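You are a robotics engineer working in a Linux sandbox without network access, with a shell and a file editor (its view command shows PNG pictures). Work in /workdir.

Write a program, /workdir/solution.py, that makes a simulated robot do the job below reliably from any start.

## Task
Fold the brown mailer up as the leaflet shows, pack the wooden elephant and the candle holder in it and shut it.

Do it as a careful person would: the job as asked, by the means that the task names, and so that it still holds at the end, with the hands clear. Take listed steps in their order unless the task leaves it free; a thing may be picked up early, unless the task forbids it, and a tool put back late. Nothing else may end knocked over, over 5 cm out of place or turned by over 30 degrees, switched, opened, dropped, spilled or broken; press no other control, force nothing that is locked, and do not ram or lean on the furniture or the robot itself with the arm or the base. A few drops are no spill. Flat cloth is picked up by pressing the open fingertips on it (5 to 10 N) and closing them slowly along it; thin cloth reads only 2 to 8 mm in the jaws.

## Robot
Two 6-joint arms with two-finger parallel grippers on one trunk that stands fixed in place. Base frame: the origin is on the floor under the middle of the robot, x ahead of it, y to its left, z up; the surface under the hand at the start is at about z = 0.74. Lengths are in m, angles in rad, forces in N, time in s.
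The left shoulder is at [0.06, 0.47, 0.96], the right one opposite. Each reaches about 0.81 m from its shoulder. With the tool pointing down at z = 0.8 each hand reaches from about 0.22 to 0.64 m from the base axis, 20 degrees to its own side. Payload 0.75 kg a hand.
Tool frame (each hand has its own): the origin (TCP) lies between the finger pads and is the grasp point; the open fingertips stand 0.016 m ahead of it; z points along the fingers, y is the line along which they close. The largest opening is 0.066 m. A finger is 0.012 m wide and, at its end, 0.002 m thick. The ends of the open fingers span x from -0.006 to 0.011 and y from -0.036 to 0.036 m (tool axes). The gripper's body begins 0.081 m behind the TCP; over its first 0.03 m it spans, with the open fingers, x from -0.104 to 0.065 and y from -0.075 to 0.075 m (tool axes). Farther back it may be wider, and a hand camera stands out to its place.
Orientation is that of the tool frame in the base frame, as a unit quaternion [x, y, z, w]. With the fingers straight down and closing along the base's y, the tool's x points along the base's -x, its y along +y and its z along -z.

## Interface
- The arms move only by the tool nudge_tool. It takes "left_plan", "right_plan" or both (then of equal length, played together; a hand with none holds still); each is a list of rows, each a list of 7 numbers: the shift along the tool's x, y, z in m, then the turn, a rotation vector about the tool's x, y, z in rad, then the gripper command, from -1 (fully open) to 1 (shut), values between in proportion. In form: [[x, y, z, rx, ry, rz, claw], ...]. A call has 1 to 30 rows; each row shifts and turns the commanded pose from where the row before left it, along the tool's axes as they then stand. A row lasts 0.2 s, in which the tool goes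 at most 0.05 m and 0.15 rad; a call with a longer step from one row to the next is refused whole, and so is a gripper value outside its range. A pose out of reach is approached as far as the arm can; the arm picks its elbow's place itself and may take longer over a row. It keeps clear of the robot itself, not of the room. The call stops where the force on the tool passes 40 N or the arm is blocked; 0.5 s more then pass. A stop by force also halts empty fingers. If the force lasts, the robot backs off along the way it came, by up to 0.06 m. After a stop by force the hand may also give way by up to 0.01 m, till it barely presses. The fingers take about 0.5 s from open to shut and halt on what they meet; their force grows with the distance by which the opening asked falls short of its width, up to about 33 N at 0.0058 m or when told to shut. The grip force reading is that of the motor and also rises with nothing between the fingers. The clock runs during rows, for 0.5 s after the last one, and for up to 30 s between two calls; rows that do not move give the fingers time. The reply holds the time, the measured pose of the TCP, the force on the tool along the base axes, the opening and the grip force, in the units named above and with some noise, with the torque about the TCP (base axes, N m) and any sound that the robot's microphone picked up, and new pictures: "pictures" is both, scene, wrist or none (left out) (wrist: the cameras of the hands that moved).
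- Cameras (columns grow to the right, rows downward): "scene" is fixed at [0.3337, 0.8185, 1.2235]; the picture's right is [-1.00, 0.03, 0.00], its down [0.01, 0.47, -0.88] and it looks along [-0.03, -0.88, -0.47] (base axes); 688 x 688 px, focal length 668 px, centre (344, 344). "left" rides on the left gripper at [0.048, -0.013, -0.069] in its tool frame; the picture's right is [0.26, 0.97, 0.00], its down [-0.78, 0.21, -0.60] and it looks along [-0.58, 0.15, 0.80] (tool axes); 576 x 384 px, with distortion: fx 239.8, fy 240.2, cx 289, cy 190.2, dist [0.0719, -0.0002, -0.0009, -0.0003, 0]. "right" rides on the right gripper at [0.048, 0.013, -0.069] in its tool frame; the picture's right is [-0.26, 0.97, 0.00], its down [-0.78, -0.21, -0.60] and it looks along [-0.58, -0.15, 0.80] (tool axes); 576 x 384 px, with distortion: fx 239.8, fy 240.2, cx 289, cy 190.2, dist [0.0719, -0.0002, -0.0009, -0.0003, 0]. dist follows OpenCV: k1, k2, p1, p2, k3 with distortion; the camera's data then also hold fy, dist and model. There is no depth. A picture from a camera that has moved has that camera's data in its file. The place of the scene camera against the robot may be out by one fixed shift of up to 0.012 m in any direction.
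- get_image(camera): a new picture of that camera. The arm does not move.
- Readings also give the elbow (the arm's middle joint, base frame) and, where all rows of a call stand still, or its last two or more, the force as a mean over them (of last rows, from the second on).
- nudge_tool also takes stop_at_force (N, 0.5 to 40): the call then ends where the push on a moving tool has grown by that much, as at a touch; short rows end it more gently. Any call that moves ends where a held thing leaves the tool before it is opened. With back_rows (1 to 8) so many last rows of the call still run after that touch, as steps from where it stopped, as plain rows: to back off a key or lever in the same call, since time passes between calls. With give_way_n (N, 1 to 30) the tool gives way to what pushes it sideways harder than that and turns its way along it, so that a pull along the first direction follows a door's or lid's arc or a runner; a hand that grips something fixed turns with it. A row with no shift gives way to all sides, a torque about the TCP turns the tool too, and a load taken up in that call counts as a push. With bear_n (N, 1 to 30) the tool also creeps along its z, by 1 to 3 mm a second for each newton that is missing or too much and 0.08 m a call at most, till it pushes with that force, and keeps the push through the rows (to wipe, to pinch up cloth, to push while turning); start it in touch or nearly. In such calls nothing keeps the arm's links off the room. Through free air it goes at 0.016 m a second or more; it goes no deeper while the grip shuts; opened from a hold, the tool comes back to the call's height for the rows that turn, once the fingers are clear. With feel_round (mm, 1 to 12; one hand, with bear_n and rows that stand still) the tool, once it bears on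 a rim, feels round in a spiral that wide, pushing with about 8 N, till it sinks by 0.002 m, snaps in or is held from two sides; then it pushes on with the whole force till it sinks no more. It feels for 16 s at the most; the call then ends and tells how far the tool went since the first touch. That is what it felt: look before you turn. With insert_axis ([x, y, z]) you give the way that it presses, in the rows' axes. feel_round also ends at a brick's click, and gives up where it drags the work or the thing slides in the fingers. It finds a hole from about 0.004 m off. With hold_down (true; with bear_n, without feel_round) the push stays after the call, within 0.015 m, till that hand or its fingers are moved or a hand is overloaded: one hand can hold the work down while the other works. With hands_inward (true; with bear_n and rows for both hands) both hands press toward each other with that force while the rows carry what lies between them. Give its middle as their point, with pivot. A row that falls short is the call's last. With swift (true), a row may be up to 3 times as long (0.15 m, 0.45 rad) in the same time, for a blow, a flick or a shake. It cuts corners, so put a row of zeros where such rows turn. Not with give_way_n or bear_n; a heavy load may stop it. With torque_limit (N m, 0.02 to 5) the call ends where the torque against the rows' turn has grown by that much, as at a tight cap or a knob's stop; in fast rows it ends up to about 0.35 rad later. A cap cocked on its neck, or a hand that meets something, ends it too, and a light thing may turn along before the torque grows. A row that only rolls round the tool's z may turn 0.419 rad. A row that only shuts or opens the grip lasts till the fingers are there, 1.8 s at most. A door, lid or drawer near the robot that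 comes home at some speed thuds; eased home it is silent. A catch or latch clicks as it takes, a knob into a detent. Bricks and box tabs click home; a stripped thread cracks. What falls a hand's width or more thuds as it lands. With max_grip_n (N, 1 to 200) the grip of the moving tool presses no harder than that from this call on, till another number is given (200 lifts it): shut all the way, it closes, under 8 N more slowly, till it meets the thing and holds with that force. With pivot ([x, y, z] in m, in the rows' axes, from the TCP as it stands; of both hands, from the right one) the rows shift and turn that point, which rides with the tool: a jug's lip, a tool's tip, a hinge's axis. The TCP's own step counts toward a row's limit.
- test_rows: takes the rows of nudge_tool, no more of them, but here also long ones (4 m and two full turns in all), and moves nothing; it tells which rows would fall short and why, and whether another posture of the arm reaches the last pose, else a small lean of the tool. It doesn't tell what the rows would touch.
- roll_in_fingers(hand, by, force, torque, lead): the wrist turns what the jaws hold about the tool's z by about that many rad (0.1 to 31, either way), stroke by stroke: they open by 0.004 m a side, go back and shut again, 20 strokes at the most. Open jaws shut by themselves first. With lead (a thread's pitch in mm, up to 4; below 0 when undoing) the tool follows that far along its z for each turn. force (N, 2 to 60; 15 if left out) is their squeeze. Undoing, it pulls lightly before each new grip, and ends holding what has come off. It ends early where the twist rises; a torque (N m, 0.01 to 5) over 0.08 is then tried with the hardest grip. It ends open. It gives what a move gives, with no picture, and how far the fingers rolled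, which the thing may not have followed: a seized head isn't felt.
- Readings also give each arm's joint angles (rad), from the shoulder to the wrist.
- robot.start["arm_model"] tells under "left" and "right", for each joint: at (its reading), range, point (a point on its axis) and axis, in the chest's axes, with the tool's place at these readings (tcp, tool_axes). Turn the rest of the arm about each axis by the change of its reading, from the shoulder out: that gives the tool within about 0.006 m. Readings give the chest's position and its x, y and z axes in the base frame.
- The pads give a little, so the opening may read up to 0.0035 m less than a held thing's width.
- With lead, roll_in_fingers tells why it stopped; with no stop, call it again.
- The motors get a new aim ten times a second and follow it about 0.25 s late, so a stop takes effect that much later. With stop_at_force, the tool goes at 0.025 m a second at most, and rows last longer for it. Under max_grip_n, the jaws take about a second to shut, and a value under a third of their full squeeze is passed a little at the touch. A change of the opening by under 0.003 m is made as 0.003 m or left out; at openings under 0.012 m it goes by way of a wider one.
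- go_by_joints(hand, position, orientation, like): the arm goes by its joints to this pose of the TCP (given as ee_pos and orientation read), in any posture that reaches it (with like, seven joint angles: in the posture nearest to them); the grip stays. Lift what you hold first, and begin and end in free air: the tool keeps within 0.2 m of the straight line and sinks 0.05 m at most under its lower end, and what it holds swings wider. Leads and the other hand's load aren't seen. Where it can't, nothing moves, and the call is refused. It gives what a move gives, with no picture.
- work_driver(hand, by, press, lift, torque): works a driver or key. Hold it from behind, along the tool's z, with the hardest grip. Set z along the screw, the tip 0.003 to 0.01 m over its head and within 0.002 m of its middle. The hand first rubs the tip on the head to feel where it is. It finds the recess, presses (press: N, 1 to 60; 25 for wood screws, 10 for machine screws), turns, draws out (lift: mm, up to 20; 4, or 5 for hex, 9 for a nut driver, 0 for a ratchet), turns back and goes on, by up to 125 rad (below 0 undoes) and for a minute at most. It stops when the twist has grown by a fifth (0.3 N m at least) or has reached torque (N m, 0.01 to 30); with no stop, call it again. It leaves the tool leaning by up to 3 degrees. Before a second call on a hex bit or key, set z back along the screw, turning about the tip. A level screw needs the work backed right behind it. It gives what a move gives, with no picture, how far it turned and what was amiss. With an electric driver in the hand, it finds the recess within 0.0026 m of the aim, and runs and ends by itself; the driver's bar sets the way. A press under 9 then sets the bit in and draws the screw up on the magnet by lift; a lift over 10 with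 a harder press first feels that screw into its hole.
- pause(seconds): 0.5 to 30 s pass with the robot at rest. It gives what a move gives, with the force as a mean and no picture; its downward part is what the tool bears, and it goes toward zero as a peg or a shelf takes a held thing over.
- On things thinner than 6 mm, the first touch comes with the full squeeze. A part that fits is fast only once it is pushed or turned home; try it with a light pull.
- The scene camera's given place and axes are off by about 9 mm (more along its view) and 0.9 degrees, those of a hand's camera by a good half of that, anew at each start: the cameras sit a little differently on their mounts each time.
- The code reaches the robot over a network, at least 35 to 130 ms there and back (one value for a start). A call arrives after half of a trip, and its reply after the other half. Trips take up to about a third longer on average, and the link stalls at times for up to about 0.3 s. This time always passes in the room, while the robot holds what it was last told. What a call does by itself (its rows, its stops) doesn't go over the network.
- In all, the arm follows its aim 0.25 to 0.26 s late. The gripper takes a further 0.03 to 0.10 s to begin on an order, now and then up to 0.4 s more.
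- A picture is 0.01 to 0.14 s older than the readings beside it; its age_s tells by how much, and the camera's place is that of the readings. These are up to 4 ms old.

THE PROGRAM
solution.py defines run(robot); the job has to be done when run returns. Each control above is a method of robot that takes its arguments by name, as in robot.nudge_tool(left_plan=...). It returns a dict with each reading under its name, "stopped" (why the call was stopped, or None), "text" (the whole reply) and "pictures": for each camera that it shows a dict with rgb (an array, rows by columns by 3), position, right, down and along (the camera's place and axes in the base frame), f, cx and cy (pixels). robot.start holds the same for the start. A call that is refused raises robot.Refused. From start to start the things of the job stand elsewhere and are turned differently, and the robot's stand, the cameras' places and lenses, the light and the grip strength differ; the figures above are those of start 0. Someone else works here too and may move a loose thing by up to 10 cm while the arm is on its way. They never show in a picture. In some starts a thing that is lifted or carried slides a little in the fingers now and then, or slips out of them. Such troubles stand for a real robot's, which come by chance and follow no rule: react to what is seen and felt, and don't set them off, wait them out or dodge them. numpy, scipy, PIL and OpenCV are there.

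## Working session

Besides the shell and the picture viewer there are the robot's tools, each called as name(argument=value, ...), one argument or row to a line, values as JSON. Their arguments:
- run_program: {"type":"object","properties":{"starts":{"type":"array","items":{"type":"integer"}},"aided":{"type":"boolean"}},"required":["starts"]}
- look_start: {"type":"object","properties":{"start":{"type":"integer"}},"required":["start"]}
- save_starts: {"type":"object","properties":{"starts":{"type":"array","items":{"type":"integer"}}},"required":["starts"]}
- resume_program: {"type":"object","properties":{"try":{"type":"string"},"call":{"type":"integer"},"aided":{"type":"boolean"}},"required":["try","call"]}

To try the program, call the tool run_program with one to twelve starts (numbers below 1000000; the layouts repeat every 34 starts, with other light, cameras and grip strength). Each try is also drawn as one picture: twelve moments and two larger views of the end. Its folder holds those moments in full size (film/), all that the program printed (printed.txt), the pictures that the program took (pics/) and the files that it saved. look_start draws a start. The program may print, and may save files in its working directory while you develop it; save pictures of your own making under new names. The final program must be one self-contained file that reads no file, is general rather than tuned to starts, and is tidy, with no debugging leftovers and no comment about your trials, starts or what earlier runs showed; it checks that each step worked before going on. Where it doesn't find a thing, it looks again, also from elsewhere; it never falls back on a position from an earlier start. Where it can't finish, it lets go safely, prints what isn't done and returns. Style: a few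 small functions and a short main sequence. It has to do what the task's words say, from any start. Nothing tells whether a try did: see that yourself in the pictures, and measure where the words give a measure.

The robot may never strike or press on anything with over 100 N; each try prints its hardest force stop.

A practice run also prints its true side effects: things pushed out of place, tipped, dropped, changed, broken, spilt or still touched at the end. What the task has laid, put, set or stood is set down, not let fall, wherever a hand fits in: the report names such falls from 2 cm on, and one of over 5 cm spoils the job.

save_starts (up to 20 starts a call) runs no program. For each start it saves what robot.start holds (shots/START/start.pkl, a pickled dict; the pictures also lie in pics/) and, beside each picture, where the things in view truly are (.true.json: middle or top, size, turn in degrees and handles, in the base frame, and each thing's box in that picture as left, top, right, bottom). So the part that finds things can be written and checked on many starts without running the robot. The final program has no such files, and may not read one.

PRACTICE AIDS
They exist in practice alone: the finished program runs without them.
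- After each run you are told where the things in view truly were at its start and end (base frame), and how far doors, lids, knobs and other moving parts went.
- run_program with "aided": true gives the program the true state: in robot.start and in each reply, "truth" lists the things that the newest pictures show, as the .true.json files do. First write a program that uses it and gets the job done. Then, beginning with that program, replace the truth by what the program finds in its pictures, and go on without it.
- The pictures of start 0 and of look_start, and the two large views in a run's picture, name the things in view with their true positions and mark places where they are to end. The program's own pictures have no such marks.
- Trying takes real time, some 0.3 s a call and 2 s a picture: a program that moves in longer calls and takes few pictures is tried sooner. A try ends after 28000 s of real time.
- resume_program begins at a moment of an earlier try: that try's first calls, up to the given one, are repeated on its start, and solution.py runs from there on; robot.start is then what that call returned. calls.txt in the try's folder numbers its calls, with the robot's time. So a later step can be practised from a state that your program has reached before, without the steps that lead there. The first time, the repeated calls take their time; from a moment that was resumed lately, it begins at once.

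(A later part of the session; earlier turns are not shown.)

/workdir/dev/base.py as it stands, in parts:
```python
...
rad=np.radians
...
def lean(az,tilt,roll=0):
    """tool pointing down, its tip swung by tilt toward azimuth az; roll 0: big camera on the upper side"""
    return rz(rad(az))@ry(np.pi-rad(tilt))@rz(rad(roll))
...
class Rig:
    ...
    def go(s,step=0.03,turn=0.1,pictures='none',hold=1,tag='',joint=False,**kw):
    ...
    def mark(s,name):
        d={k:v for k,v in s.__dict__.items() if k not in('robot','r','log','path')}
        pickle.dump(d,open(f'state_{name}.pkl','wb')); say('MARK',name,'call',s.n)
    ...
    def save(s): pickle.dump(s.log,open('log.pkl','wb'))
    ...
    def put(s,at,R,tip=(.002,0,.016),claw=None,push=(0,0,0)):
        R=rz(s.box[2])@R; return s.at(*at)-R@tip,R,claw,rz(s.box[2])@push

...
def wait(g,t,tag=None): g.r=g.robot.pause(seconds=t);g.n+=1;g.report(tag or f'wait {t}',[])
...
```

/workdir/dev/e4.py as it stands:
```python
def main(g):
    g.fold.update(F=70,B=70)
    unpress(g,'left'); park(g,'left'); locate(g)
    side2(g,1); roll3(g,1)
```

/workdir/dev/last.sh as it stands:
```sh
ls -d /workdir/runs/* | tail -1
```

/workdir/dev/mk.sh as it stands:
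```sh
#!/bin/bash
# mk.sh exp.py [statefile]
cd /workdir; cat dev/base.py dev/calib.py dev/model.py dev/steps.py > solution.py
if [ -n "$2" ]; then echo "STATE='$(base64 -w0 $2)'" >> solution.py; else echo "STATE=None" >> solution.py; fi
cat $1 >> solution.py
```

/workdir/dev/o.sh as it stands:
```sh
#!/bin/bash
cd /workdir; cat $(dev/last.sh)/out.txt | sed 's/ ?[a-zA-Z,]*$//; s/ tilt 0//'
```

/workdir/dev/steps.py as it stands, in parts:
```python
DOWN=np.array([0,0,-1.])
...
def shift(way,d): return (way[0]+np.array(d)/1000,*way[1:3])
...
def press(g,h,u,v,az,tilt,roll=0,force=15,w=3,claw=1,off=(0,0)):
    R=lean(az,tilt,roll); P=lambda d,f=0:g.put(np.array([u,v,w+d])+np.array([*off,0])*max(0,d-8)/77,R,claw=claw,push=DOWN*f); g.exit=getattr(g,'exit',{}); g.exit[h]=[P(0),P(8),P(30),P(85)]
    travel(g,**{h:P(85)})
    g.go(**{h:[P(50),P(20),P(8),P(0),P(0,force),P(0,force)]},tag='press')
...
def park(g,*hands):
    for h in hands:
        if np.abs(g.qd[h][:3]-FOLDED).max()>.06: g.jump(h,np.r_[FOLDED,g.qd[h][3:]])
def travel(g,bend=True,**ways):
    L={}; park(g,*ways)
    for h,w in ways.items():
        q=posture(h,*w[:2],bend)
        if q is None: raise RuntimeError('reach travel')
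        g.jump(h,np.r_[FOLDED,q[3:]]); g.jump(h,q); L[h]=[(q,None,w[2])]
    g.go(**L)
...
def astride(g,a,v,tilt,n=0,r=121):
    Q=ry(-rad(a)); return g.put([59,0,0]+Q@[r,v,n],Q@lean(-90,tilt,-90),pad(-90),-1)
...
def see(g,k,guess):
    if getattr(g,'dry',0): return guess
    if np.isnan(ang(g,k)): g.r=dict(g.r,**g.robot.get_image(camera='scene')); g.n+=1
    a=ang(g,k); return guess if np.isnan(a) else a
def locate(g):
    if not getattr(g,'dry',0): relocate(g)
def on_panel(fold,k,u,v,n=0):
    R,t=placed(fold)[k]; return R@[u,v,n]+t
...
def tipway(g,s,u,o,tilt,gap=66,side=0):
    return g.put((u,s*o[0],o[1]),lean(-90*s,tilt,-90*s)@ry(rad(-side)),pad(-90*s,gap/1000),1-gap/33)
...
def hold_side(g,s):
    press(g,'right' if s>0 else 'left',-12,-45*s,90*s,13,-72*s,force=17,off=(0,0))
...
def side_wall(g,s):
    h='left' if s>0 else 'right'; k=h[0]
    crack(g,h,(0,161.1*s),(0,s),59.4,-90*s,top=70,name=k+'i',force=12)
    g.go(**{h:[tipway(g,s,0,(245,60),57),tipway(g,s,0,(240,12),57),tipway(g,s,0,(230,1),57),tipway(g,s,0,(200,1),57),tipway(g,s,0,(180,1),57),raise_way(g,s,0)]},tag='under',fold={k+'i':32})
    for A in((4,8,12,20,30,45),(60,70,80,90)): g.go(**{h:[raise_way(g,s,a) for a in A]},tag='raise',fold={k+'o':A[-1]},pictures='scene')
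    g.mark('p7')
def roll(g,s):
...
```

```bash
cd /workdir; ls runs/045_start5/pics | head -60; python - <<'EOF'
from PIL import Image
import glob
fs=sorted(glob.glob('runs/045_start5/pics/*scene.png'))
sel=[fs[i] for i in (8,9,10,11,15,16,17,18,19) if i<len(fs)]
W=Image.new('RGB',(1500,1260))
for i,f in enumerate(sel):
    im=Image.open(f).crop((80,200,380,452)).resize((500,420),Image.LANCZOS);W.paste(im,(i%3*500,i//3*420))
W.save('pics/a.png');print(sel)
EOF
```

```text
240_scene.json
240_scene.png
241_scene.json
241_scene.png
242_scene.json
242_scene.png
243_scene.json
243_scene.png
244_scene.json
244_scene.png
245_scene.json
245_scene.png
246_scene.json
246_scene.png
247_scene.json
247_scene.png
248_scene.json
248_scene.png
249_scene.json
249_scene.png
250_scene.json
250_scene.png
251_scene.json
251_scene.png
252_scene.json
252_scene.png
253_scene.json
253_scene.png
254_scene.json
254_scene.png
255_scene.json
255_scene.png
256_scene.json
256_scene.png
257_scene.json
257_scene.png
258_scene.json
258_scene.png
259_scene.json
259_scene.png
260_scene.json
260_scene.png
261_scene.json
261_scene.png
262_scene.json
262_scene.png
263_scene.json
263_scene.png
264_scene.json
264_scene.png
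['runs/045_start5/pics/248_scene.png', 'runs/045_start5/pics/249_scene.png', 'runs/045_start5/pics/250_scene.png', 'runs/045_start5/pics/251_scene.png', 'runs/045_start5/pics/255_scene.png', 'runs/045_start5/pics/256_scene.png', 'runs/045_start5/pics/257_scene.png', 'runs/045_start5/pics/258_scene.png', 'runs/045_start5/pics/259_scene.png']
```

View /workdir/pics/a.png

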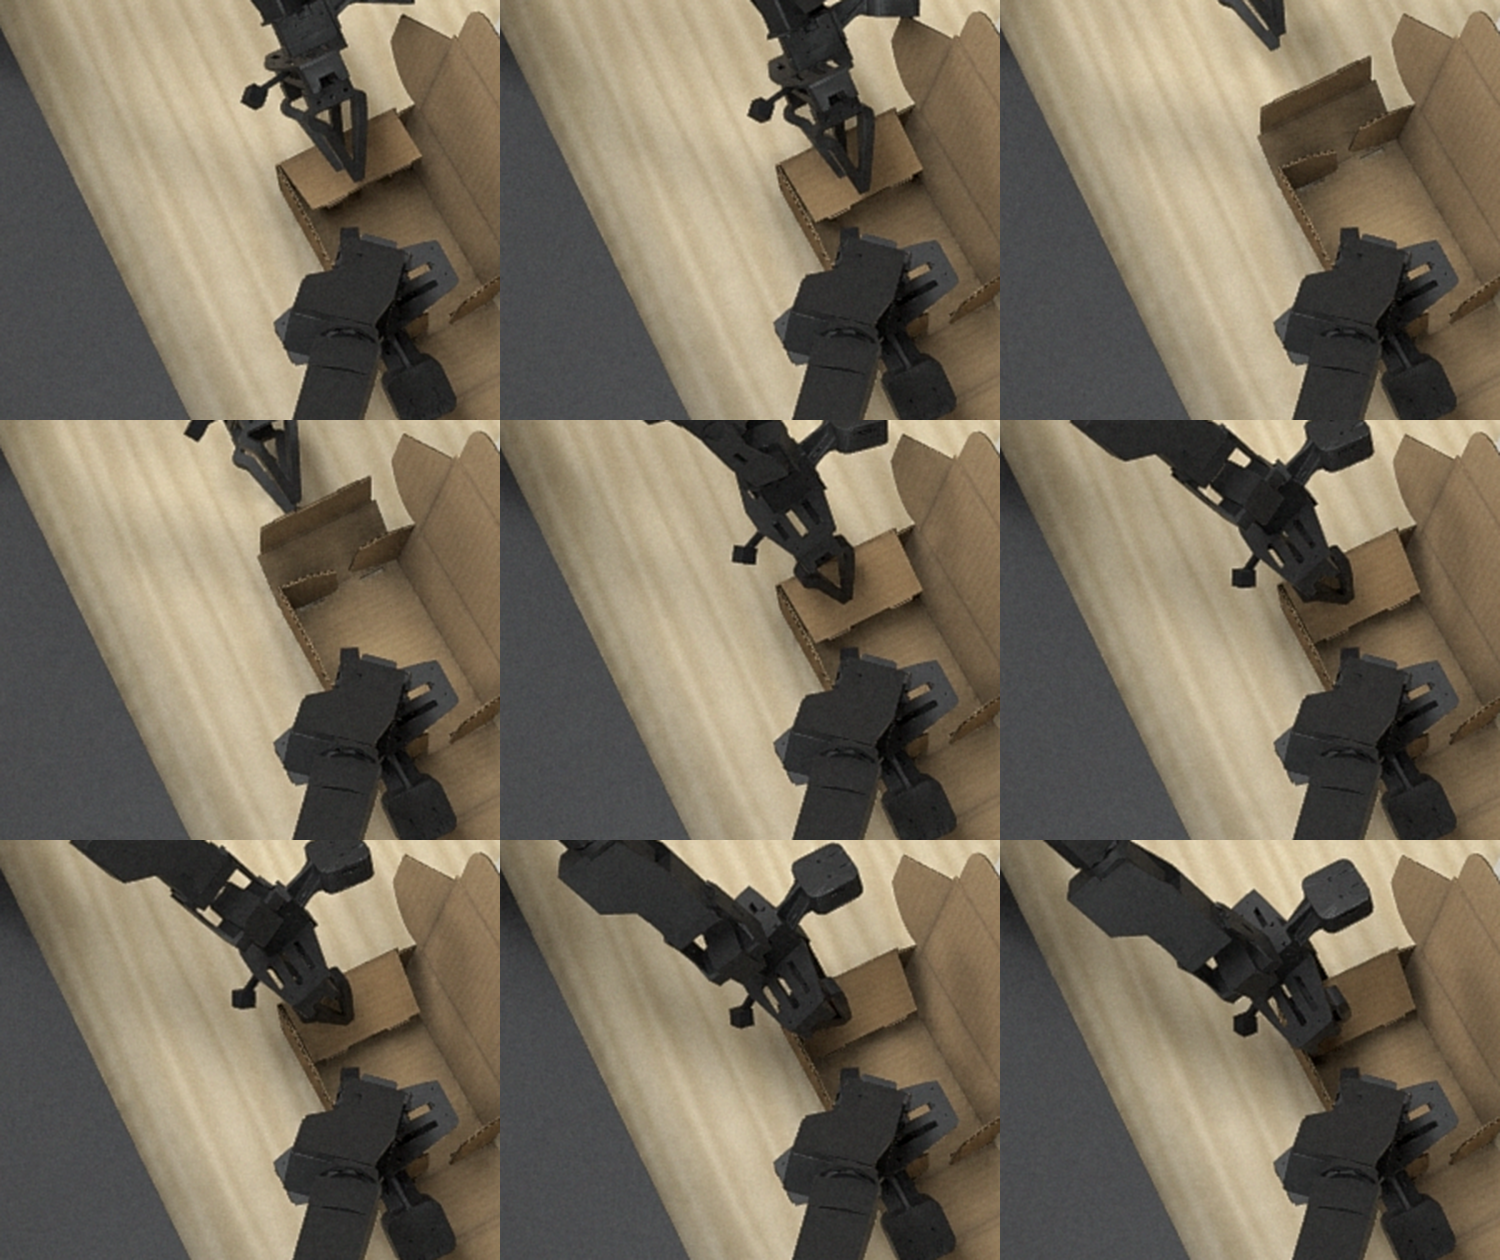

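```bash
cd /workdir; cat >> dev/steps.py <<'EOF'
def G_front(g,s,w,c,u=-60,f=0): return g.put((u,-62*s,w),lean(90*s,8,180),claw=c,push=DOWN*f)
def right_back(g):
    arc=lambda a,v=72,n=0:astride(g,a,v,np.interp(a,[20,50,90,145],[72,90,110,130]),n,r=np.interp(a,[50,150],[135,115]))
    travel(g,-1,left=arc(65,190,-10))
    g.go(left=[arc(65,72,-10),*[arc(a) for a in(70,80,90,96)]],tag='up',fold=dict(B=92,lid=5)); wait(g,3)
    g.go(left=[arc(a) for a in(85,75)]+[arc(75,210)],tag='back',fold=dict(B=83,lid=0),pictures='scene'); park(g,'left')
def side2(g,s):
    h='left' if s>0 else 'right'; k=h[0]; o=OTHER[h]
    G=lambda *a,**k:G_front(g,s,*a,**k)
    travel(g,**{o:G(110,-.7,-72)})
    g.go(**{o:[G(70,-.7,-72),G(30,-.7,-72)]},tag='astride'); g.go(**{o:G(30,1,-62)},hold=4,tag='grip',fold=dict(F=90)); g.go(**{o:G(30,1,f=8)})
    right_back(g)
    travel(g,**{h:tipway(g,s,-10,(250,60),57)})
    g.go(**{o:G(55,1)},tag='lift',pictures='scene')
    g.go(**{h:[tipway(g,s,-10,(245,12),57),tipway(g,s,-10,(235,1),57),tipway(g,s,-10,(215,1),57),tipway(g,s,-10,(195,1),57)]},tag='under')
    g.go(**{o:[G(30,1),G(30,1,f=8)]},step=.008,tag='down',fold={k+'o':8},pictures='scene'); g.mark('p7')
    def arc(a): return tipway(g,s,-10,(93.3+102*np.cos(rad(a))+2*np.sin(rad(a)),1+102*np.sin(rad(a))),np.interp(a,[0,50],[57,70]))
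    for A in((4,8,12,20,30,45,60,70,80,90),): g.go(**{h:[arc(a) for a in A]},tag='raise',fold={k+'o':A[-1]},pictures='scene')
    for ph in(30,50,70,85,100,115): g.go(**{h:tipway(g,s,-10,(94-42*np.sin(rad(ph)),66+42*np.cos(rad(ph))),np.interp(ph,[0,115],[70,42]))},step=.008,tag='bend',fold={k+'t':ph},pictures='scene')
    g.go(**{h:[tipway(g,s,-10,(70,100),60),tipway(g,s,-10,(120,110),65),tipway(g,s,-10,(185,80),70)]},tag='back',fold={k+'t':55,k+'o':50},pictures='scene'); g.mark('p8')
EOF
dev/mk.sh dev/e4.py runs/037_start5/state_p6.pkl; python dev/dry.py
```

```text
calls 222
6 grip (1) r.finger/F=0@0
11 up (11) l.finger/lw=1@10 l.finger/lid=1@10
19 under (5) l.finger/table=2@4 l.finger/li=0@4
20 down (5) r.finger/F=0@0
25 bend (2) l.bigcam/lw=3@1
26 bend (2) l.bigcam/lw=0@1
27 bend (2) l.finger/li=0@1 l.finger/lt=0@1
35 roll (3) l.finger/li=0@2
38 pinch (1) l.finger/lfe=0@0 l.finger/lo=0@0 l.finger/lt=0@0 l.finger/li=0@0
```

```bash
cd /workdir; sed -i 's/np.interp(ph,\[0,115\],\[70,42\]))}/np.interp(ph,[0,115],[70,40]),66,np.interp(ph,[40,110],[0,20]))}/' dev/steps.py
dev/mk.sh dev/e4.py runs/037_start5/state_p6.pkl; python dev/dry.py
```

```text
calls 222
6 grip (1) r.finger/F=0@0
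11 up (11) l.finger/lw=1@10 l.finger/lid=1@10
19 under (5) l.finger/table=2@4 l.finger/li=0@4
20 down (5) r.finger/F=0@0
26 bend (2) hands=19@1
27 bend (2) l.finger/li=0@1 l.finger/lo=1@1 l.finger/lt=0@1
35 roll (3) l.finger/li=0@2
38 pinch (1) l.finger/lfe=0@0 l.finger/lo=0@0 l.finger/lt=0@0 l.finger/li=0@0
```

resume_program(
  try="037_start5",
  call=181,
  aided=true,
)

```text
start 5: the program ran to its end; ended at 515 s after 42 calls; force stops 0; side effects: gift box front is still touched; picture: runs/046_start5/film.png
truly, at the start (base frame, m): brown mailer middle [0.315, -0.041, 0.741], turned -87.0 degrees; wooden elephant middle [0.385, 0.263, 0.748], turned -159.0 degrees; brown mailer inside top [0.319, -0.04, 0.743], turned -87.0 degrees; candle holder middle [0.342, -0.339, 0.75], turned -90.0 degrees; brown mailer right inner wall middle [0.325, -0.231, 0.741], turned to 0.0 degrees (shut 90.0, open 0.0); brown mailer right wall top middle [0.323, -0.198, 0.741], turned to 0.0 degrees (shut 90.0, open 0.0); brown mailer right back ear middle [0.409, -0.152, 0.741], turned to 0.0 degrees (shut 90.0, open 0.0); brown mailer right outer wall middle [0.321, -0.164, 0.741], turned to -0.0 degrees (shut 90.0, open 0.0); brown mailer right lid wing middle [0.498, -0.136, 0.741], turned to 0.0 degrees (shut 90.0, open 0.0); brown mailer right front ear middle [0.233, -0.161, 0.741], turned to -0.0 degrees (shut 90.0, open 0.0); brown mailer left outer wall middle [0.308, 0.083, 0.741], turned to -0.0 degrees (shut 90.0, open 0.0); brown mailer left wall top middle [0.306, 0.117, 0.741], turned to 0.0 degrees (shut 90.0, open 0.0); brown mailer left front ear middle [0.22, 0.071, 0.741], turned to -0.0 degrees (shut 90.0, open 0.0); brown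 mailer left inner wall middle [0.304, 0.15, 0.741], turned to 0.0 degrees (shut 90.0, open 0.0); brown mailer back wall middle [0.404, -0.036, 0.741], turned to -0.0 degrees (shut 90.0, open 0.0); brown mailer left back ear middle [0.397, 0.08, 0.741], turned to 0.0 degrees (shut 90.0, open 0.0)
truly, at the end (base frame, m): brown mailer middle [0.402, 0.005, 0.742], turned -89.0 degrees; wooden elephant middle [0.265, 0.448, 0.748], turned -160.0 degrees; candle holder middle [0.264, -0.451, 0.75], turned -90.0 degrees; brown mailer right front ear middle [0.37, -0.083, 0.771], turned to 95.1 degrees (shut 90.0, open 0.0); brown mailer left inner wall middle [0.399, 0.11, 0.809], turned to 66.9 degrees (shut 90.0, open 0.0); brown mailer front wall middle [0.342, 0.004, 0.772], turned to 89.5 degrees (shut 90.0, open 0.0); brown mailer left lid wing middle [0.465, 0.109, 0.861], turned to 20.6 degrees (shut 90.0, open 0.0); brown mailer right outer wall middle [0.404, -0.119, 0.742], turned to 0.6 degrees (shut 90.0, open 0.0); brown mailer left front ear middle [0.367, 0.094, 0.771], turned to 89.7 degrees (shut 90.0, open 0.0); brown mailer right back ear middle [0.442, -0.088, 0.774], turned to 81.1 degrees (shut 90.0, open 0.0); brown mailer left outer wall middle [0.399, 0.117, 0.766], turned to 51.4 degrees (shut 90.0, open 0.0); brown mailer left back ear middle [0.437, 0.096, 0.774], turned to 88.1 degrees (shut 90.0, open 0.0); brown mailer right wall top middle [0.405, -0.153, 0.742], turned to -0.1 degrees (shut 90.0, open 0.0); brown mailer lid middle [0.475, 0.006, 0.859], turned to 3.6 degrees (shut 90.0, open 0.0); brown mailer back wall middle [0.465, 0.006, 0.772], turned to 81.2 degrees (shut 90.0, open 0.0); brown mailer right inner wall middle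 [0.406, -0.186, 0.742], turned to 0.1 degrees (shut 90.0, open 0.0)
truly, parts that move: brown mailer right inner wall turns from 90 (shut) to 0 (open) degrees: 0 at the start, 0 to 0.1 on the way, 0.1 at the end; brown mailer right wall top turns from 90 (shut) to 0 (open) degrees: 0 at the start, -0.1 to 0 on the way, -0.1 at the end; brown mailer right back ear turns from 90 (shut) to 0 (open) degrees: 0 at the start, 0 to 81.2 on the way, 81.1 at the end; brown mailer right outer wall turns from 90 (shut) to 0 (open) degrees: -0 at the start, -0 to 0.6 on the way, 0.6 at the end; brown mailer right lid wing turns from 90 (shut) to 0 (open) degrees: 0 at the start, 0 to 12.1 on the way, 12.1 at the end; brown mailer right front ear turns from 90 (shut) to 0 (open) degrees: -0 at the start, -0 to 101.9 on the way, 95.1 at the end; brown mailer left outer wall turns from 90 (shut) to 0 (open) degrees: -0 at the start, -0 to 90.5 on the way, 51.4 at the end; brown mailer left wall top turns from 90 (shut) to 0 (open) degrees: 0 at the start, 0 to 68.6 on the way, 35.3 at the end
```

```bash
cd /workdir; dev/o.sh | tail -40
```

```text
#187 astride |r e[-2  1  1] r0 F[3 2 4] w56  || rfe=96
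#188 grip |r e[1 0 1] r0 F[-5 -8  2] w2  || [0.4, 0.004, 0.742] 1 F=89
#193 up |l e[2 0 3] r1 F[11 -4 -8] w66  || lid=6
#194 wait 3  || 
#195 back |l e[ 1 -1  1] r0 F[11 -2 -6] w66  || [0.4, 0.004, 0.741] 1 B=82 lid=4
#200 lift |r e[ 1 -1  0] r0 F[-1  0 -6] w2  || [0.401, 0.003, 0.754] 1 tilt 11 F=78 B=78
#201 under |l e[-2  0 -1] r0 F[-7  3  5] w66  || [0.402, 0.004, 0.755] 1 tilt 12
#202 down |r e[1 0 1] r0 F[ 4  6 16] w2  || [0.402, 0.004, 0.742] 1 F=90 lo=5 lt=2 li=2
MARK p7 call 202
#203 raise |l e[ 0  1 -1] r0 F[-8  6  3] w66  || [0.403, 0.004, 0.742] 1 lo=83 lt=7 li=6
#204 bend |l e[ 1  2 -1] r1 F[-3  3 -5] w66  || [0.403, 0.004, 0.741] 1 lbe=91 lo=90 lt=13 li=11
#205 bend |l e[1 1 2] r0 F[-4  6 -3] w66  || lt=30 li=13
#206 bend |l e[1 0 3] r0 F[ 7 -4 -3] w66  || lbe=94 lt=51
#207 bend |l e[1 0 4] r1 F[0 0 4] w66  || lt=69
#208 bend |l e[ 1 -1  3] r0 F[-1  3  6] w65  || li=35
#209 bend |l e[ 1 -3  7] r1 F[-4  5 10] w65  || lt=65 li=49
#210 back |l e[1 0 0] r0 F[ 3 -2  3] w66  || lbe=88 lo=50 lt=35 li=23
MARK p8 call 210
#211 again |l e[-1  0 -1] r0 F[-7  3  5] w60  || [0.403, 0.004, 0.742] 1
#212 roll |l e[-1  2 -1] r0 F[-7  5  5] w60  || lo=79
#213 roll |l e[-1  0  0] r0 F[-1  3 -5] w63  || lo=82 lt=41
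#214 roll |l e[0 0 0] r0 F[-2  3 -4] w60  || [0.403, 0.004, 0.741] 1 lo=85 lt=53 li=32
#215 roll |l e[ 0 -2  3] r0 F[-4  4  0] w53  || lbe=90 lo=88 lt=65 li=38
#216 roll |l e[ 2 -2  4] r1 F[ 2 -1  6] w44  || [0.403, 0.004, 0.741] 0 lbe=95 lo=90 li=60
#217 roll |l e[ 0 -3  4] r1 F[-4  6  6] w33  || [0.403, 0.003, 0.741] 0 lbe=91 lt=59 li=87
  slipped in row 4
#219 roll |l e[-1 -4  2] r1 F[-4  3  6] w23  || B=80 lbe=89 lt=55 li=106
#220 roll |l e[-3 -5 -1] r1 F[-4  2  2] w14  || [0.402, 0.005, 0.742] 1 lfe=90 lt=57 li=114
#221 pinch |l e[-2 -3 -1] r0 F[-3  2  7] w8  || [0.402, 0.005, 0.741] 1 B=82 lt=59 li=121
#222 open |l e[-2 -3 -1] r1 F[-2  2  3] w24  || lt=54 li=116
#223 out |l e[-3  2 -4] r0 F[-1  2 -5] w23  || [0.402, 0.005, 0.742] 1 lo=51 lt=35 li=67
```

```bash
cd /workdir; ls runs/030_start5/*.pkl runs/027_start5/*.pkl runs/036_start5/*.pkl; tail -22 runs/030_start5/out.txt | cut -c1-170; cat > dev/e4.py <<'EOF'
def main(g):
    a0=see(g,'B',50)
    press(g,'right',0,-148,90,42,claw=-1,force=18)
    arc=lambda a,v=72,n=0:astride(g,a,v,np.interp(a,[20,50,90,145],[72,90,110,130]),n,r=np.interp(a,[50,150],[135,115]))
    travel(g,-1,left=arc(a0,190,-18))
    g.go(left=[arc(a0,72,-18),*[arc(a) for a in range(60,101,10)]],tag='up',fold=dict(B=95,lid=5))
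    for T in(0.5,3,10,30,30,30):
        g.go(left=[arc(a) for a in range(100,151,10)],tag='over',fold=dict(B=145,lid=8),pictures='scene')
        wait(g,T)
        g.go(left=[arc(a) for a in(135,120,105,90,75,68)],tag='back',fold=dict(B=85,lid=0),pictures='scene')
    wait(g,30); g.go(left=arc(68),tag='later',pictures='scene')
EOF
dev/mk.sh dev/e4.py runs/030_start5/state_p2.pkl; python dev/dry.py
```

```text
runs/027_start5/log.pkl
runs/027_start5/state_p1.pkl
runs/030_start5/log.pkl
runs/030_start5/state_p2.pkl
runs/030_start5/state_p3.pkl
runs/030_start5/state_p4.pkl
runs/036_start5/log.pkl
runs/036_start5/state_p4.pkl
runs/036_start5/state_p5.pkl
#88 slide |l e[-7  0  0] r1 F[-15   9  17] w0 |r e[-7  2  2] r1 F[-14  -8  19] w0  || [0.374, 0.001, 0.742] 0 tilt 0 B=43 ?F,lid,lw,tk
#89 off |l e[0 3 0] r0 F[-1  2 -6] w0 |r e[2 0 0] r0 F[ 0  0 -5] w0  || [0.377, 0.002, 0.742] 0 tilt 0 B=43 lw=21 ?F,rfe,lid,tk
MARK p2 call 90
#95 press |r e[ 4 -2  5] r1 F[-4 -4 28] w66  || [0.377, 0.002, 0.742] 0 tilt 0 B=43 rt=0 lid=-0 ?lfe,lt,li,lw
#99 up |l e[3 0 3] r1 F[10 -3 -6] w66  || [0.377, 0.002, 0.742] 0 tilt 0 rt=1 lid=4 lw=21 ?F,B,lfe,li
#100 over |l e[ 4 -2  8] r1 F[ 7 -2  0] w66  || [0.377, 0.002, 0.742] 0 tilt 0 lbe=-4 rbe=-4 rt=1 lid=17 lw=21 ?F,B,tk
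#101 wait 10  || [0.377, 0.002, 0.742] 0 tilt 0 lbe=-8 rbe=-8 rt=1 lid=14 lw=21 ?F,B,tk
#102 back |l e[ 0  0 -1] r0 F[-10   5   5] w66  || [0.377, 0.002, 0.742] 0 tilt 0 B=82 lbe=-1 rbe=-1 rt=1 lid=4 lw=21 ?F,lfe,li
#103 out |l e[ 1 -2  1] r1 F[10 -1 -8] w66  || [0.377, 0.002, 0.742] 0 tilt 0 B=82 lbe=-1 rbe=-1 rt=1 lw=21 ?F,lfe,lid,tk
MARK p3 call 106
#110 press |r e[-2 -1  1] r2 F[ -7 -10  24] w0  || [0.378, 0.002, 0.741] 0 tilt 0 B=81 lbe=-1 rbe=-1 lid=4 lw=21 ?rt,ri,rw,tk
#114 edge |l e[2 1 2] r0 F[-18   7  16] w66 |r e[-2 -1  1] r2 F[ 7 -8 22] w0  || [0.378, 0.002, 0.741] 0 tilt 0 B=81 lbe=-1 rbe=-1 lid=4 lw=21 ?rt,ri,rw,tk
#115 crack |l e[19  6  4] r2 F[-1  2 -6] w66 |r e[-2  0  2] r2 F[  3 -11  24] w0  || [0.378, 0.003, 0.741] 0 tilt 0 B=81 lbe=-1 rbe=-1 lid=4 lw=21 ?rt,ri,rw,tk
#116 crack |l e[10  6 -1] r1 F[-1  1 -5] w66 |r e[-2  0  2] r2 F[ 3 -7 22] w0  || [0.378, 0.003, 0.741] 0 tilt 0 B=81 lbe=-1 rbe=-1 lid=4 lw=21 ?rt,ri,rw,tk
#117 crack |l e[8 3 3] r1 F[-1  2 -5] w66 |r e[-2  0  1] r2 F[ 0 -8 24] w0  || [0.378, 0.003, 0.741] 0 tilt 0 B=81 lbe=-1 rbe=-1 lid=4 lw=21 ?rt,ri,rw,tk
#118 crack |l e[6 4 1] r0 F[-4  6  2] w66 |r e[-2  0  1] r2 F[-2 -7 25] w0  || [0.378, 0.003, 0.741] 0 tilt 0 B=81 lbe=-1 rbe=-1 lid=4 lw=21 ?rt,ri,rw,tk
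#119 wait 3  || [0.378, 0.003, 0.741] 0 tilt 0 B=81 lbe=-1 rbe=-1 lid=4 lw=21 ?rt,ri,rw,tk
#120 cracked |l e[-1  1  0] r0 F[ 0  0 -6] w66 |r e[-2  0  1] r2 F[-9 -9 24] w0  || [0.378, 0.003, 0.741] 0 tilt 0 B=81 lbe=-1 rbe=-1 lid=4 lw=21 ?rt,ri,rw,tk
MARK p4 call 122
#127 press |r e[-2 -1  2] r0 F[ 3  2 26] w66  || [0.378, 0.004, 0.742] 0 tilt 0 B=81 lbe=-1 rbe=-1 lid=4 lw=21 ?lfe,lo,lt,li
#131 up |l e[-60   0 -44] r4 F[-4 10 10] w0  left hand out of reach, approached as far as the arm can: row 3 (row 3: the arm would meet the robot's body; short by 0.015 m
RuntimeError('stopped') ['run166', 'main386', 'front_over355', 'go127']
calls 119
6  (15) l.rail/leaflet=-1@14
8 up (14) l.finger/lw=0@2 l.finger/lid=1@13
11 back (17) l.finger/lw=0@10
14 back (17) l.finger/lw=0@10
17 back (17) l.finger/lw=0@10
20 back (17) l.finger/lw=0@10
23 back (17) l.finger/lw=0@10
26 back (17) l.finger/lw=0@10
```

resume_program(
  try="030_start5",
  call=90,
  aided=true,
)

```text
start 5: the program ran to its end; ended at 417 s after 29 calls; force stops 0; side effects: gift box left dust is still touched; gift box right side is still touched; gift box right roll is still touched; picture: runs/047_start5/film.png
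truly, at the start (base frame, m): brown mailer middle [0.315, -0.041, 0.741], turned -87.0 degrees; wooden elephant middle [0.385, 0.263, 0.748], turned -159.0 degrees; brown mailer inside top [0.319, -0.04, 0.743], turned -87.0 degrees; candle holder middle [0.342, -0.339, 0.75], turned -90.0 degrees; brown mailer right inner wall middle [0.325, -0.231, 0.741], turned to 0.0 degrees (shut 90.0, open 0.0); brown mailer right wall top middle [0.323, -0.198, 0.741], turned to 0.0 degrees (shut 90.0, open 0.0); brown mailer right back ear middle [0.409, -0.152, 0.741], turned to 0.0 degrees (shut 90.0, open 0.0); brown mailer right outer wall middle [0.321, -0.164, 0.741], turned to -0.0 degrees (shut 90.0, open 0.0); brown mailer right lid wing middle [0.498, -0.136, 0.741], turned to 0.0 degrees (shut 90.0, open 0.0); brown mailer right front ear middle [0.233, -0.161, 0.741], turned to -0.0 degrees (shut 90.0, open 0.0); brown mailer left outer wall middle [0.308, 0.083, 0.741], turned to -0.0 degrees (shut 90.0, open 0.0); brown mailer left wall top middle [0.306, 0.117, 0.741], turned to 0.0 degrees (shut 90.0, open 0.0); brown mailer left front ear middle [0.22, 0.071, 0.741], turned to -0.0 degrees (shut 90.0, open 0.0); brown mailer left inner wall middle [0.304, 0.15, 0.741], turned to 0.0 degrees (shut 90.0, open 0.0); brown mailer back wall middle [0.404, -0.036, 0.741], turned to -0.0 degrees (shut 90.0, open 0.0); brown mailer left back ear middle [0.397, 0.08, 0.741], turned to 0.0 degrees (shut 90.0, open 0.0)
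truly, at the end (base frame, m): brown mailer middle [0.377, 0.002, 0.742], turned -90.0 degrees; wooden elephant middle [0.265, 0.448, 0.748], turned -160.0 degrees; brown mailer inside top [0.381, 0.002, 0.743], turned -90.0 degrees; candle holder middle [0.264, -0.451, 0.75], turned -90.0 degrees; brown mailer right wall top middle [0.377, -0.156, 0.741], turned to 0.6 degrees (shut 90.0, open 0.0); brown mailer left lid wing middle [0.438, 0.105, 0.86], turned to 20.6 degrees (shut 90.0, open 0.0); brown mailer right inner wall middle [0.377, -0.189, 0.742], turned to -0.0 degrees (shut 90.0, open 0.0); brown mailer right outer wall middle [0.377, -0.122, 0.741], turned to -0.1 degrees (shut 90.0, open 0.0); brown mailer right back ear middle [0.441, -0.114, 0.77], turned to -1.1 degrees (shut 90.0, open 0.0); brown mailer lid middle [0.446, 0.002, 0.859], turned to 7.2 degrees (shut 90.0, open 0.0); brown mailer right front ear middle [0.289, -0.114, 0.742], turned to 0.3 degrees (shut 90.0, open 0.0); brown mailer left back ear middle [0.441, 0.118, 0.77], turned to -1.1 degrees (shut 90.0, open 0.0); brown mailer tuck flap middle [0.447, 0.002, 0.944], turned to 0.1 degrees (shut 90.0, open 0.0); brown mailer right lid wing middle [0.446, -0.102, 0.86], turned to 0.1 degrees (shut 90.0, open 0.0); brown mailer back wall middle [0.441, 0.002, 0.772], turned to 81.9 degrees (shut 90.0, open 0.0); brown mailer left outer wall middle [0.377, 0.126, 0.742], turned to 0.0 degrees (shut 90.0, open 0.0)
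truly, parts that move: brown mailer right inner wall turns from 90 (shut) to 0 (open) degrees: 0 at the start, 0 to 0 on the way, -0 at the end; brown mailer right wall top turns from 90 (shut) to 0 (open) degrees: 0 at the start, 0 to 0.6 on the way, 0.6 at the end; brown mailer right back ear turns from 90 (shut) to 0 (open) degrees: 0 at the start, -7.9 to 0 on the way, -1.1 at the end; brown mailer right outer wall turns from 90 (shut) to 0 (open) degrees: -0 at the start, -0.1 to -0 on the way, -0.1 at the end; brown mailer right lid wing turns from 90 (shut) to 0 (open) degrees: 0 at the start, 0 to 0.1 on the way, 0.1 at the end; brown mailer right front ear turns from 90 (shut) to 0 (open) degrees: -0 at the start, -0 to 0.3 on the way, 0.3 at the end; brown mailer left outer wall turns from 90 (shut) to 0 (open) degrees: -0 at the start, -0 to -0 on the way, 0 at the end; brown mailer left wall top turns from 90 (shut) to 0 (open) degrees: 0 at the start, 0 to 0.2 on the way, 0.2 at the end
```

```bash
cd /workdir; dev/o.sh | tail -40
```

```text
#95 press |r e[ 4 -2  5] r1 F[-4 -4 28] w66  || [0.377, 0.002, 0.742] 0 B=43
#99 up |l e[2 0 4] r1 F[12 -3 -5] w66  || [0.378, 0.002, 0.742] 0 lid=4 lw=21
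#100 over |l e[ 4 -2  8] r1 F[ 8 -2 -1] w66  || lbe=-4 rbe=-4 lid=17
#101 wait 0.5  || lbe=-6 rbe=-7
#102 back |l e[-1  1 -1] r0 F[-9  4  4] w66  || B=72 lbe=-1 rbe=-1 lid=4
#103 over |l e[ 3 -2  7] r2 F[ 7 -3 -1] w66  || lbe=-4 rbe=-5 lid=17
#104 wait 3  || lbe=-8 rbe=-8
#105 back |l e[-1  0  0] r0 F[-10   4   4] w66  || B=80 lbe=-1 rbe=-1 lid=5
#106 over |l e[ 4 -2  8] r1 F[ 8 -2 -1] w66  || lbe=-4 rbe=-5 lid=18
#107 wait 10  || lbe=-8 rbe=-8 lid=15
#108 back |l e[-1  1  0] r0 F[-11   4   5] w66  || B=82 lbe=-1 rbe=-1 lid=6
#109 over |l e[ 2 -3  7] r1 F[ 8 -3 -1] w66  || lbe=-4 rbe=-5 lid=18
#110 wait 30  || [0.377, 0.002, 0.742] 0 lbe=-8 rbe=-8 lid=15
#111 back |l e[-2  1 -1] r0 F[-6  2  3] w66  || lbe=-1 rbe=-1 lid=6
#112 over |l e[ 2 -2  7] r1 F[ 8 -3 -2] w66  || lbe=-4 rbe=-4 lid=18
#113 wait 30  || lbe=-7 rbe=-7 lid=15
#114 back |l e[-2  1 -1] r0 F[-9  4  5] w66  || lbe=-1 rbe=-1 lid=7
#115 over |l e[ 3 -3  7] r1 F[ 8 -3 -2] w66  || lbe=-4 rbe=-4 lid=18
#116 wait 30  || lbe=-8 rbe=-8 lid=15
#117 back |l e[-2  0  0] r0 F[-7  3  4] w66  || lbe=-1 rbe=-1 lid=7
#118 wait 30  || 
#119 later |l e[ 0  0 -2] r1 F[0 1 1] w66  || 
```

```bash
cd /workdir; tail -12 runs/036_start5/out.txt | cut -c1-170; cat > dev/e4.py <<'EOF'
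def main(g):
    locate(g); g.fold.update(F=79,B=81)
    press(g,'right',22,-165,90,42,claw=-1,force=14)
    def arc(a,n=4,f=0): return g.put(on_panel({'F':a},'F',-59-50,20,-n),lean(-70,48,-90),claw=1,push=DOWN*f)
    travel(g,left=shift(arc(60),(0,30,70)))
    g.go(left=[arc(60),*[arc(a) for a in range(70,131,10)]],tag='up',fold=dict(F=128),pictures='scene')
    for a in(140,150,160,170,180): g.go(left=arc(a),hold=3,tag=f'over {a}',fold=dict(F=a),pictures='scene')
    for f in(5,10,15): g.go(left=arc(180,f=f),hold=3,tag=f'over {f}',pictures='scene')
    wait(g,6)
    g.go(left=[arc(a) for a in(160,140,120,100,80,70)],tag='back',fold=dict(F=85),pictures='scene')
EOF
dev/mk.sh dev/e4.py runs/036_start5/state_p5.pkl; python dev/dry.py
```

```text
#110 press |r e[ 0 -1  3] r1 F[-12 -10  31] w0  || [0.377, 0.002, 0.741] 0 B=81 lid=4
#114 edge |l e[4 1 1] r0 F[-21   2  11] w49 |r e[ 1 -1  3] r1 F[11 -8 27] w0  || [0.378, 0.002, 0.742] 0
#115 crack |l e[29 15 -1] r2 F[-2  6 -4] w45 |r e[-1  0  3] r1 F[ 4 -7 30] w0  || [0.388, 0.003, 0.741] -2 F=2
#116 cracked |l e[-1  0  3] r0 F[-1  3 -6] w45 |r e[0 0 3] r1 F[-4 -7 32] w0  || 
MARK p4 call 118
#123 press |r e[-1 -1  5] r0 F[-6 -7 31] w66  || [0.389, 0.003, 0.742] -2 lw=21
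#127 up |l e[ 4  3 -1] r0 F[-11  14   2] w66 |r e[ 5 -1  5] r1 F[ 0 -3 26] w65  || [0.417, 0.001, 0.741] -9 F=76
#128 over |l e[ 2  2 -3] r1 F[-10  12   6] w66 |r e[ 5 -1  5] r1 F[ 0 -1 23] w65  || F=131
#129 wait 10  || F=134
#130 back |l e[-1  0  3] r0 F[-1  2 -5] w66 |r e[ 5 -1  5] r1 F[-1 -2 26] w65  || [0.417, 0.001, 0.742] -9 F=79
MARK p5 call 133
calls 151
7 up (10) l.bigcam/lw=1@9 l.finger/F=0@9
10 over 160 (1) l.bigcam/lw=0@0
12 over 180 (1) l.bigcam/lw=0@0
```

```bash
cd /workdir; sed -i 's/lean(-70,48,-90)/lean(-65,45,-10)/' dev/e4.py; dev/mk.sh dev/e4.py runs/036_start5/state_p5.pkl; python dev/dry.py
```

```text
calls 151
```

resume_program(
  try="036_start5",
  call=133,
  aided=true,
)

```text
start 5: the program ran to its end; ended at 352 s after 18 calls; force stops 0; side effects: gift box right inner is still touched; picture: runs/048_start5/film.png
truly, at the start (base frame, m): brown mailer middle [0.315, -0.041, 0.741], turned -87.0 degrees; wooden elephant middle [0.385, 0.263, 0.748], turned -159.0 degrees; brown mailer inside top [0.319, -0.04, 0.743], turned -87.0 degrees; candle holder middle [0.342, -0.339, 0.75], turned -90.0 degrees; brown mailer right inner wall middle [0.325, -0.231, 0.741], turned to 0.0 degrees (shut 90.0, open 0.0); brown mailer right wall top middle [0.323, -0.198, 0.741], turned to 0.0 degrees (shut 90.0, open 0.0); brown mailer right back ear middle [0.409, -0.152, 0.741], turned to 0.0 degrees (shut 90.0, open 0.0); brown mailer right outer wall middle [0.321, -0.164, 0.741], turned to -0.0 degrees (shut 90.0, open 0.0); brown mailer right lid wing middle [0.498, -0.136, 0.741], turned to 0.0 degrees (shut 90.0, open 0.0); brown mailer right front ear middle [0.233, -0.161, 0.741], turned to -0.0 degrees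 (shut 90.0, open 0.0); brown mailer left outer wall middle [0.308, 0.083, 0.741], turned to -0.0 degrees (shut 90.0, open 0.0); brown mailer left wall top middle [0.306, 0.117, 0.741], turned to 0.0 degrees (shut 90.0, open 0.0); brown mailer left front ear middle [0.22, 0.071, 0.741], turned to -0.0 degrees (shut 90.0, open 0.0); brown mailer left inner wall middle [0.304, 0.15, 0.741], turned to 0.0 degrees (shut 90.0, open 0.0); brown mailer back wall middle [0.404, -0.036, 0.741], turned to -0.0 degrees (shut 90.0, open 0.0); brown mailer left back ear middle [0.397, 0.08, 0.741], turned to 0.0 degrees (shut 90.0, open 0.0)
truly, at the end (base frame, m): brown mailer middle [0.432, -0.001, 0.742], turned -103.0 degrees; wooden elephant middle [0.265, 0.448, 0.748], turned -160.0 degrees; brown mailer inside top [0.435, -0.001, 0.743], turned -103.0 degrees; candle holder middle [0.264, -0.451, 0.75], turned -90.0 degrees; brown mailer right inner wall middle [0.387, -0.186, 0.741], turned to 0.4 degrees (shut 90.0, open 0.0); brown mailer right wall top middle [0.395, -0.154, 0.741], turned to -0.3 degrees (shut 90.0, open 0.0); brown mailer right outer wall middle [0.403, -0.121, 0.742], turned to -0.0 degrees (shut 90.0, open 0.0); brown mailer front wall middle [0.377, 0.012, 0.772], turned to 96.2 degrees (shut 90.0, open 0.0); brown mailer right back ear middle [0.468, -0.129, 0.77], turned to -1.0 degrees (shut 90.0, open 0.0); brown mailer left front ear middle [0.386, 0.123, 0.772], turned to -40.9 degrees (shut 90.0, open 0.0); brown mailer right front ear middle [0.335, -0.09, 0.772], turned to -40.9 degrees (shut 90.0, open 0.0); brown mailer right lid wing middle [0.483, -0.12, 0.859], turned to 0.1 degrees (shut 90.0, open 0.0); brown mailer left outer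 wall middle [0.46, 0.12, 0.742], turned to 0.1 degrees (shut 90.0, open 0.0); brown mailer back wall middle [0.495, -0.016, 0.772], turned to 79.1 degrees (shut 90.0, open 0.0); brown mailer left wall top middle [0.468, 0.153, 0.742], turned to 0.2 degrees (shut 90.0, open 0.0); brown mailer lid middle [0.507, -0.019, 0.858], turned to 3.7 degrees (shut 90.0, open 0.0)
truly, parts that move: brown mailer right inner wall turns from 90 (shut) to 0 (open) degrees: 0 at the start, 0 to 0.4 on the way, 0.4 at the end; brown mailer right wall top turns from 90 (shut) to 0 (open) degrees: 0 at the start, -0.4 to 0 on the way, -0.3 at the end; brown mailer right back ear turns from 90 (shut) to 0 (open) degrees: 0 at the start, -1 to 0 on the way, -1 at the end; brown mailer right outer wall turns from 90 (shut) to 0 (open) degrees: -0 at the start, -0 to -0 on the way, -0 at the end; brown mailer right lid wing turns from 90 (shut) to 0 (open) degrees: 0 at the start, 0 to 0.1 on the way, 0.1 at the end; brown mailer right front ear turns from 90 (shut) to 0 (open) degrees: -0 at the start, -75.3 to -0 on the way, -40.9 at the end; brown mailer left outer wall turns from 90 (shut) to 0 (open) degrees: -0 at the start, -0 to 0.1 on the way, 0.1 at the end; brown mailer left wall top turns from 90 (shut) to 0 (open) degrees: 0 at the start, 0 to 0.2 on the way, 0.2 at the end
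```

```bash
cd /workdir; dev/o.sh | tail -40
```

```text
#137 press |r e[ 1 -2  4] r1 F[ -9 -10  29] w66  || [0.418, 0.002, 0.742] -9 B=79
#141 up |l e[-2  0  0] r0 F[-9  6  5] w0  || [0.418, 0.003, 0.742] -9 F=122
#142 over 140 |l e[-2 -1  0] r0 F[-8  5  5] w0  || F=133
#143 over 150 |l e[-2 -1  3] r1 F[-12  11  11] w0  || [0.42, 0.002, 0.741] -10 F=140 lfe=-6 rfe=-6
#144 over 160 |l e[ 1 -1  9] r1 F[-10  12  16] w0  || [0.425, 0.001, 0.741] -11 F=143 lfe=-12 rfe=-12
#145 over 170 |l e[ 4 -2 15] r2 F[-12  14  20] w0  || [0.429, 0.0, 0.741] -13 F=146 lfe=-21 rfe=-21
#146 over 180 |l e[ 6 -2 21] r2 F[-14  17  24] w0  || [0.432, -0.001, 0.741] -13 F=150 lfe=-29 rfe=-29
#147 over 5 |l e[ 7 -2 21] r2 F[-9 13 24] w0  || lfe=-36 rfe=-36
#148 over 10 |l e[ 7 -2 20] r2 F[-6  5 23] w0  || F=153 lfe=-44 rfe=-44
#149 over 15 |l e[ 7 -2 17] r2 F[-2  3 24] w0  || F=156 lfe=-54 rfe=-54
#150 wait 6  || F=162 lfe=-75 rfe=-75
#151 back |l e[1 1 0] r0 F[ 7 -7 -6] w0  || [0.432, -0.001, 0.742] -13 F=96 lfe=-41 rfe=-41
```

```bash
cd /workdir; cat > dev/e4.py <<'EOF'
def main(g):
    locate(g); g.fold.update(B=43)
    hold_side(g,1); side_wall(g,1); roll(g,1)
EOF
dev/mk.sh dev/e4.py runs/030_start5/state_p2.pkl; python dev/dry.py
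```

```text
calls 123
11 under (15) l.finger/table=2@12
15 again (3) l.finger/li=1@2
20 roll (4) l.finger/li=0@3
24 pinch (1) l.finger/lo=0@0 l.finger/lt=0@0 l.finger/li=0@0
```

resume_program(
  try="030_start5",
  call=90,
  aided=true,
)

```text
start 5: the program ran to its end; ended at 269 s after 32 calls; force stops 0; side effects: gift box is still touched; gift box left roll is still touched; gift box left inner is still touched; picture: runs/049_start5/film.png
truly, at the start (base frame, m): brown mailer middle [0.315, -0.041, 0.741], turned -87.0 degrees; wooden elephant middle [0.385, 0.263, 0.748], turned -159.0 degrees; brown mailer inside top [0.319, -0.04, 0.743], turned -87.0 degrees; candle holder middle [0.342, -0.339, 0.75], turned -90.0 degrees; brown mailer right inner wall middle [0.325, -0.231, 0.741], turned to 0.0 degrees (shut 90.0, open 0.0); brown mailer right wall top middle [0.323, -0.198, 0.741], turned to 0.0 degrees (shut 90.0, open 0.0); brown mailer right back ear middle [0.409, -0.152, 0.741], turned to 0.0 degrees (shut 90.0, open 0.0); brown mailer right outer wall middle [0.321, -0.164, 0.741], turned to -0.0 degrees (shut 90.0, open 0.0); brown mailer right lid wing middle [0.498, -0.136, 0.741], turned to 0.0 degrees (shut 90.0, open 0.0); brown mailer right front ear middle [0.233, -0.161, 0.741], turned to -0.0 degrees (shut 90.0, open 0.0); brown mailer left outer wall middle [0.308, 0.083, 0.741], turned to -0.0 degrees (shut 90.0, open 0.0); brown mailer left wall top middle [0.306, 0.117, 0.741], turned to 0.0 degrees (shut 90.0, open 0.0); brown mailer left front ear middle [0.22, 0.071, 0.741], turned to -0.0 degrees (shut 90.0, open 0.0); brown mailer left inner wall middle [0.304, 0.15, 0.741], turned to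 0.0 degrees (shut 90.0, open 0.0); brown mailer back wall middle [0.404, -0.036, 0.741], turned to -0.0 degrees (shut 90.0, open 0.0); brown mailer left back ear middle [0.397, 0.08, 0.741], turned to 0.0 degrees (shut 90.0, open 0.0)
truly, at the end (base frame, m): brown mailer middle [0.376, 0.002, 0.741], turned -89.0 degrees; wooden elephant middle [0.265, 0.448, 0.748], turned -160.0 degrees; brown mailer inside top [0.38, 0.002, 0.743], turned -89.0 degrees; candle holder middle [0.264, -0.451, 0.75], turned -90.0 degrees; brown mailer left outer wall middle [0.375, 0.11, 0.769], turned to 61.9 degrees (shut 90.0, open 0.0); brown mailer left wall top middle [0.375, 0.125, 0.799], turned to 10.9 degrees (shut 90.0, open 0.0); brown mailer left inner wall middle [0.375, 0.101, 0.819], turned to 71.7 degrees (shut 90.0, open 0.0); brown mailer right outer wall middle [0.377, -0.122, 0.742], turned to 0.1 degrees (shut 90.0, open 0.0); brown mailer left front ear middle [0.286, 0.117, 0.742], turned to 0.0 degrees (shut 90.0, open 0.0); brown mailer front wall middle [0.287, 0.001, 0.742], turned to 0.7 degrees (shut 90.0, open 0.0); brown mailer left back ear middle [0.455, 0.119, 0.761], turned to 0.0 degrees (shut 90.0, open 0.0); brown mailer right front ear middle [0.289, -0.115, 0.742], turned to 0.0 degrees (shut 90.0, open 0.0); brown mailer back wall middle [0.457, 0.003, 0.762], turned to 42.7 degrees (shut 90.0, open 0.0); brown mailer right wall top middle [0.378, -0.156, 0.742], turned to 0.2 degrees (shut 90.0, open 0.0); brown mailer right back ear middle [0.458, -0.113, 0.761], turned to 0.0 degrees (shut 90.0, open 0.0); brown mailer right inner wall middle [0.378, -0.189, 0.742], turned to -0.0 degrees (shut 90.0, open 0.0)
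truly, parts that move: brown mailer right inner wall turns from 90 (shut) to 0 (open) degrees: 0 at the start, 0 to 0 on the way, -0 at the end; brown mailer right wall top turns from 90 (shut) to 0 (open) degrees: 0 at the start, 0 to 0.2 on the way, 0.2 at the end; brown mailer right back ear turns from 90 (shut) to 0 (open) degrees: 0 at the start, 0 to 0 on the way, 0 at the end; brown mailer right outer wall turns from 90 (shut) to 0 (open) degrees: -0 at the start, -0 to 0.1 on the way, 0.1 at the end; brown mailer right lid wing turns from 90 (shut) to 0 (open) degrees: 0 at the start, 0 to 0.1 on the way, 0.1 at the end; brown mailer right front ear turns from 90 (shut) to 0 (open) degrees: -0 at the start, -0 to -0 on the way, 0 at the end; brown mailer left outer wall turns from 90 (shut) to 0 (open) degrees: -0 at the start, -0 to 83.4 on the way, 61.9 at the end; brown mailer left wall top turns from 90 (shut) to 0 (open) degrees: 0 at the start, -7.6 to 11.9 on the way, 10.9 at the end
```

```bash
cd /workdir; dev/o.sh | tail -40
```

```text
#95 press |r e[ 0 -1  2] r0 F[ 3  2 26] w0  || [0.377, 0.002, 0.741] 0 B=43
#99 edge |l e[-4 -2  0] r0 F[-7 23 10] w66 |r e[ 0 -2  1] r0 F[  0 -17  25] w0  || 
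#101 crack |l e[-4 -1  2] r1 F[-12  15  16] w66 |r e[ 0 -1  1] r0 F[ 3 -2 25] w0  || li=70
#102 cracked |l e[ 4 -3  1] r0 F[ 4 -3 -4] w66 |r e[-1 -1  2] r0 F[-1 -3 20] w0  || li=33
#103 under |l e[-2  2 -1] r0 F[-7  3  5] w66  || 
#104 raise |l e[-1  1 -2] r0 F[-2  3  4] w66  || lo=37 lt=5 li=41 lw=21
#105 raise |l e[0 0 3] r1 F[-8  5  8] w65  || lo=83 li=43
MARK p7 call 105
#106 back |l e[1 1 2] r0 F[ 3 -2  3] w66  || lo=38 lt=1 li=33
#107 again |l e[-3  1 -1] r0 F[-7  4  4] w60  || 
#108 roll |l e[1 2 0] r1 F[-7  8  7] w61  || lo=80 lt=-8 li=-8
#109 roll |l e[-1  3 -4] r1 F[-2  4 -7] w60  || lt=-2 li=6
#110 roll |l e[-1  2 -2] r0 F[-2  3 -5] w57  || [0.377, 0.001, 0.741] 0
#111 roll |l e[0 1 3] r0 F[-4  7  2] w53  || lo=83 li=13
#112 roll |l e[3 4 2] r1 F[2 4 6] w45  || lo=75 lt=6 li=37
#113 roll |l e[8 6 7] r3 F[-2 13 14] w41  || [0.377, 0.001, 0.742] 0 tilt 1 lo=68 lt=2 li=60
#114 roll |l e[8 5 5] r3 F[ 1 10  9] w40  || [0.377, 0.001, 0.742] 0 lt=9 li=63
#115 roll |l e[6 6 1] r3 F[2 8 3] w40  || [0.376, 0.002, 0.742] 1 lo=65 lt=12 li=66
#116 pinch |l e[6 5 1] r3 F[ 0 10  5] w40  || 
MARK p8 call 116
#117 down |l e[6 5 1] r3 F[4 4 9] w40  || 
#118 down |l e[6 8 0] r3 F[ 3  8 14] w40  || [0.376, 0.002, 0.741] 1 lo=63 li=69
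#119 down |l e[ 6  9 -1] r3 F[ 8  3 19] w40  || 
#120 down |l e[ 6 11 -2] r3 F[ 4  9 23] w40  || lo=61 li=72
#122 open |l e[ 6  9 -1] r3 F[0 1 0] w40  left hand out of reach, approached as far as the arm can: row 1 (row 1: the arm can't take that pose from this posture; short by 0.0 m and 0.052 rad) || 
RuntimeError('stopped') ['run178', 'main506', 'roll448', 'go130']
```

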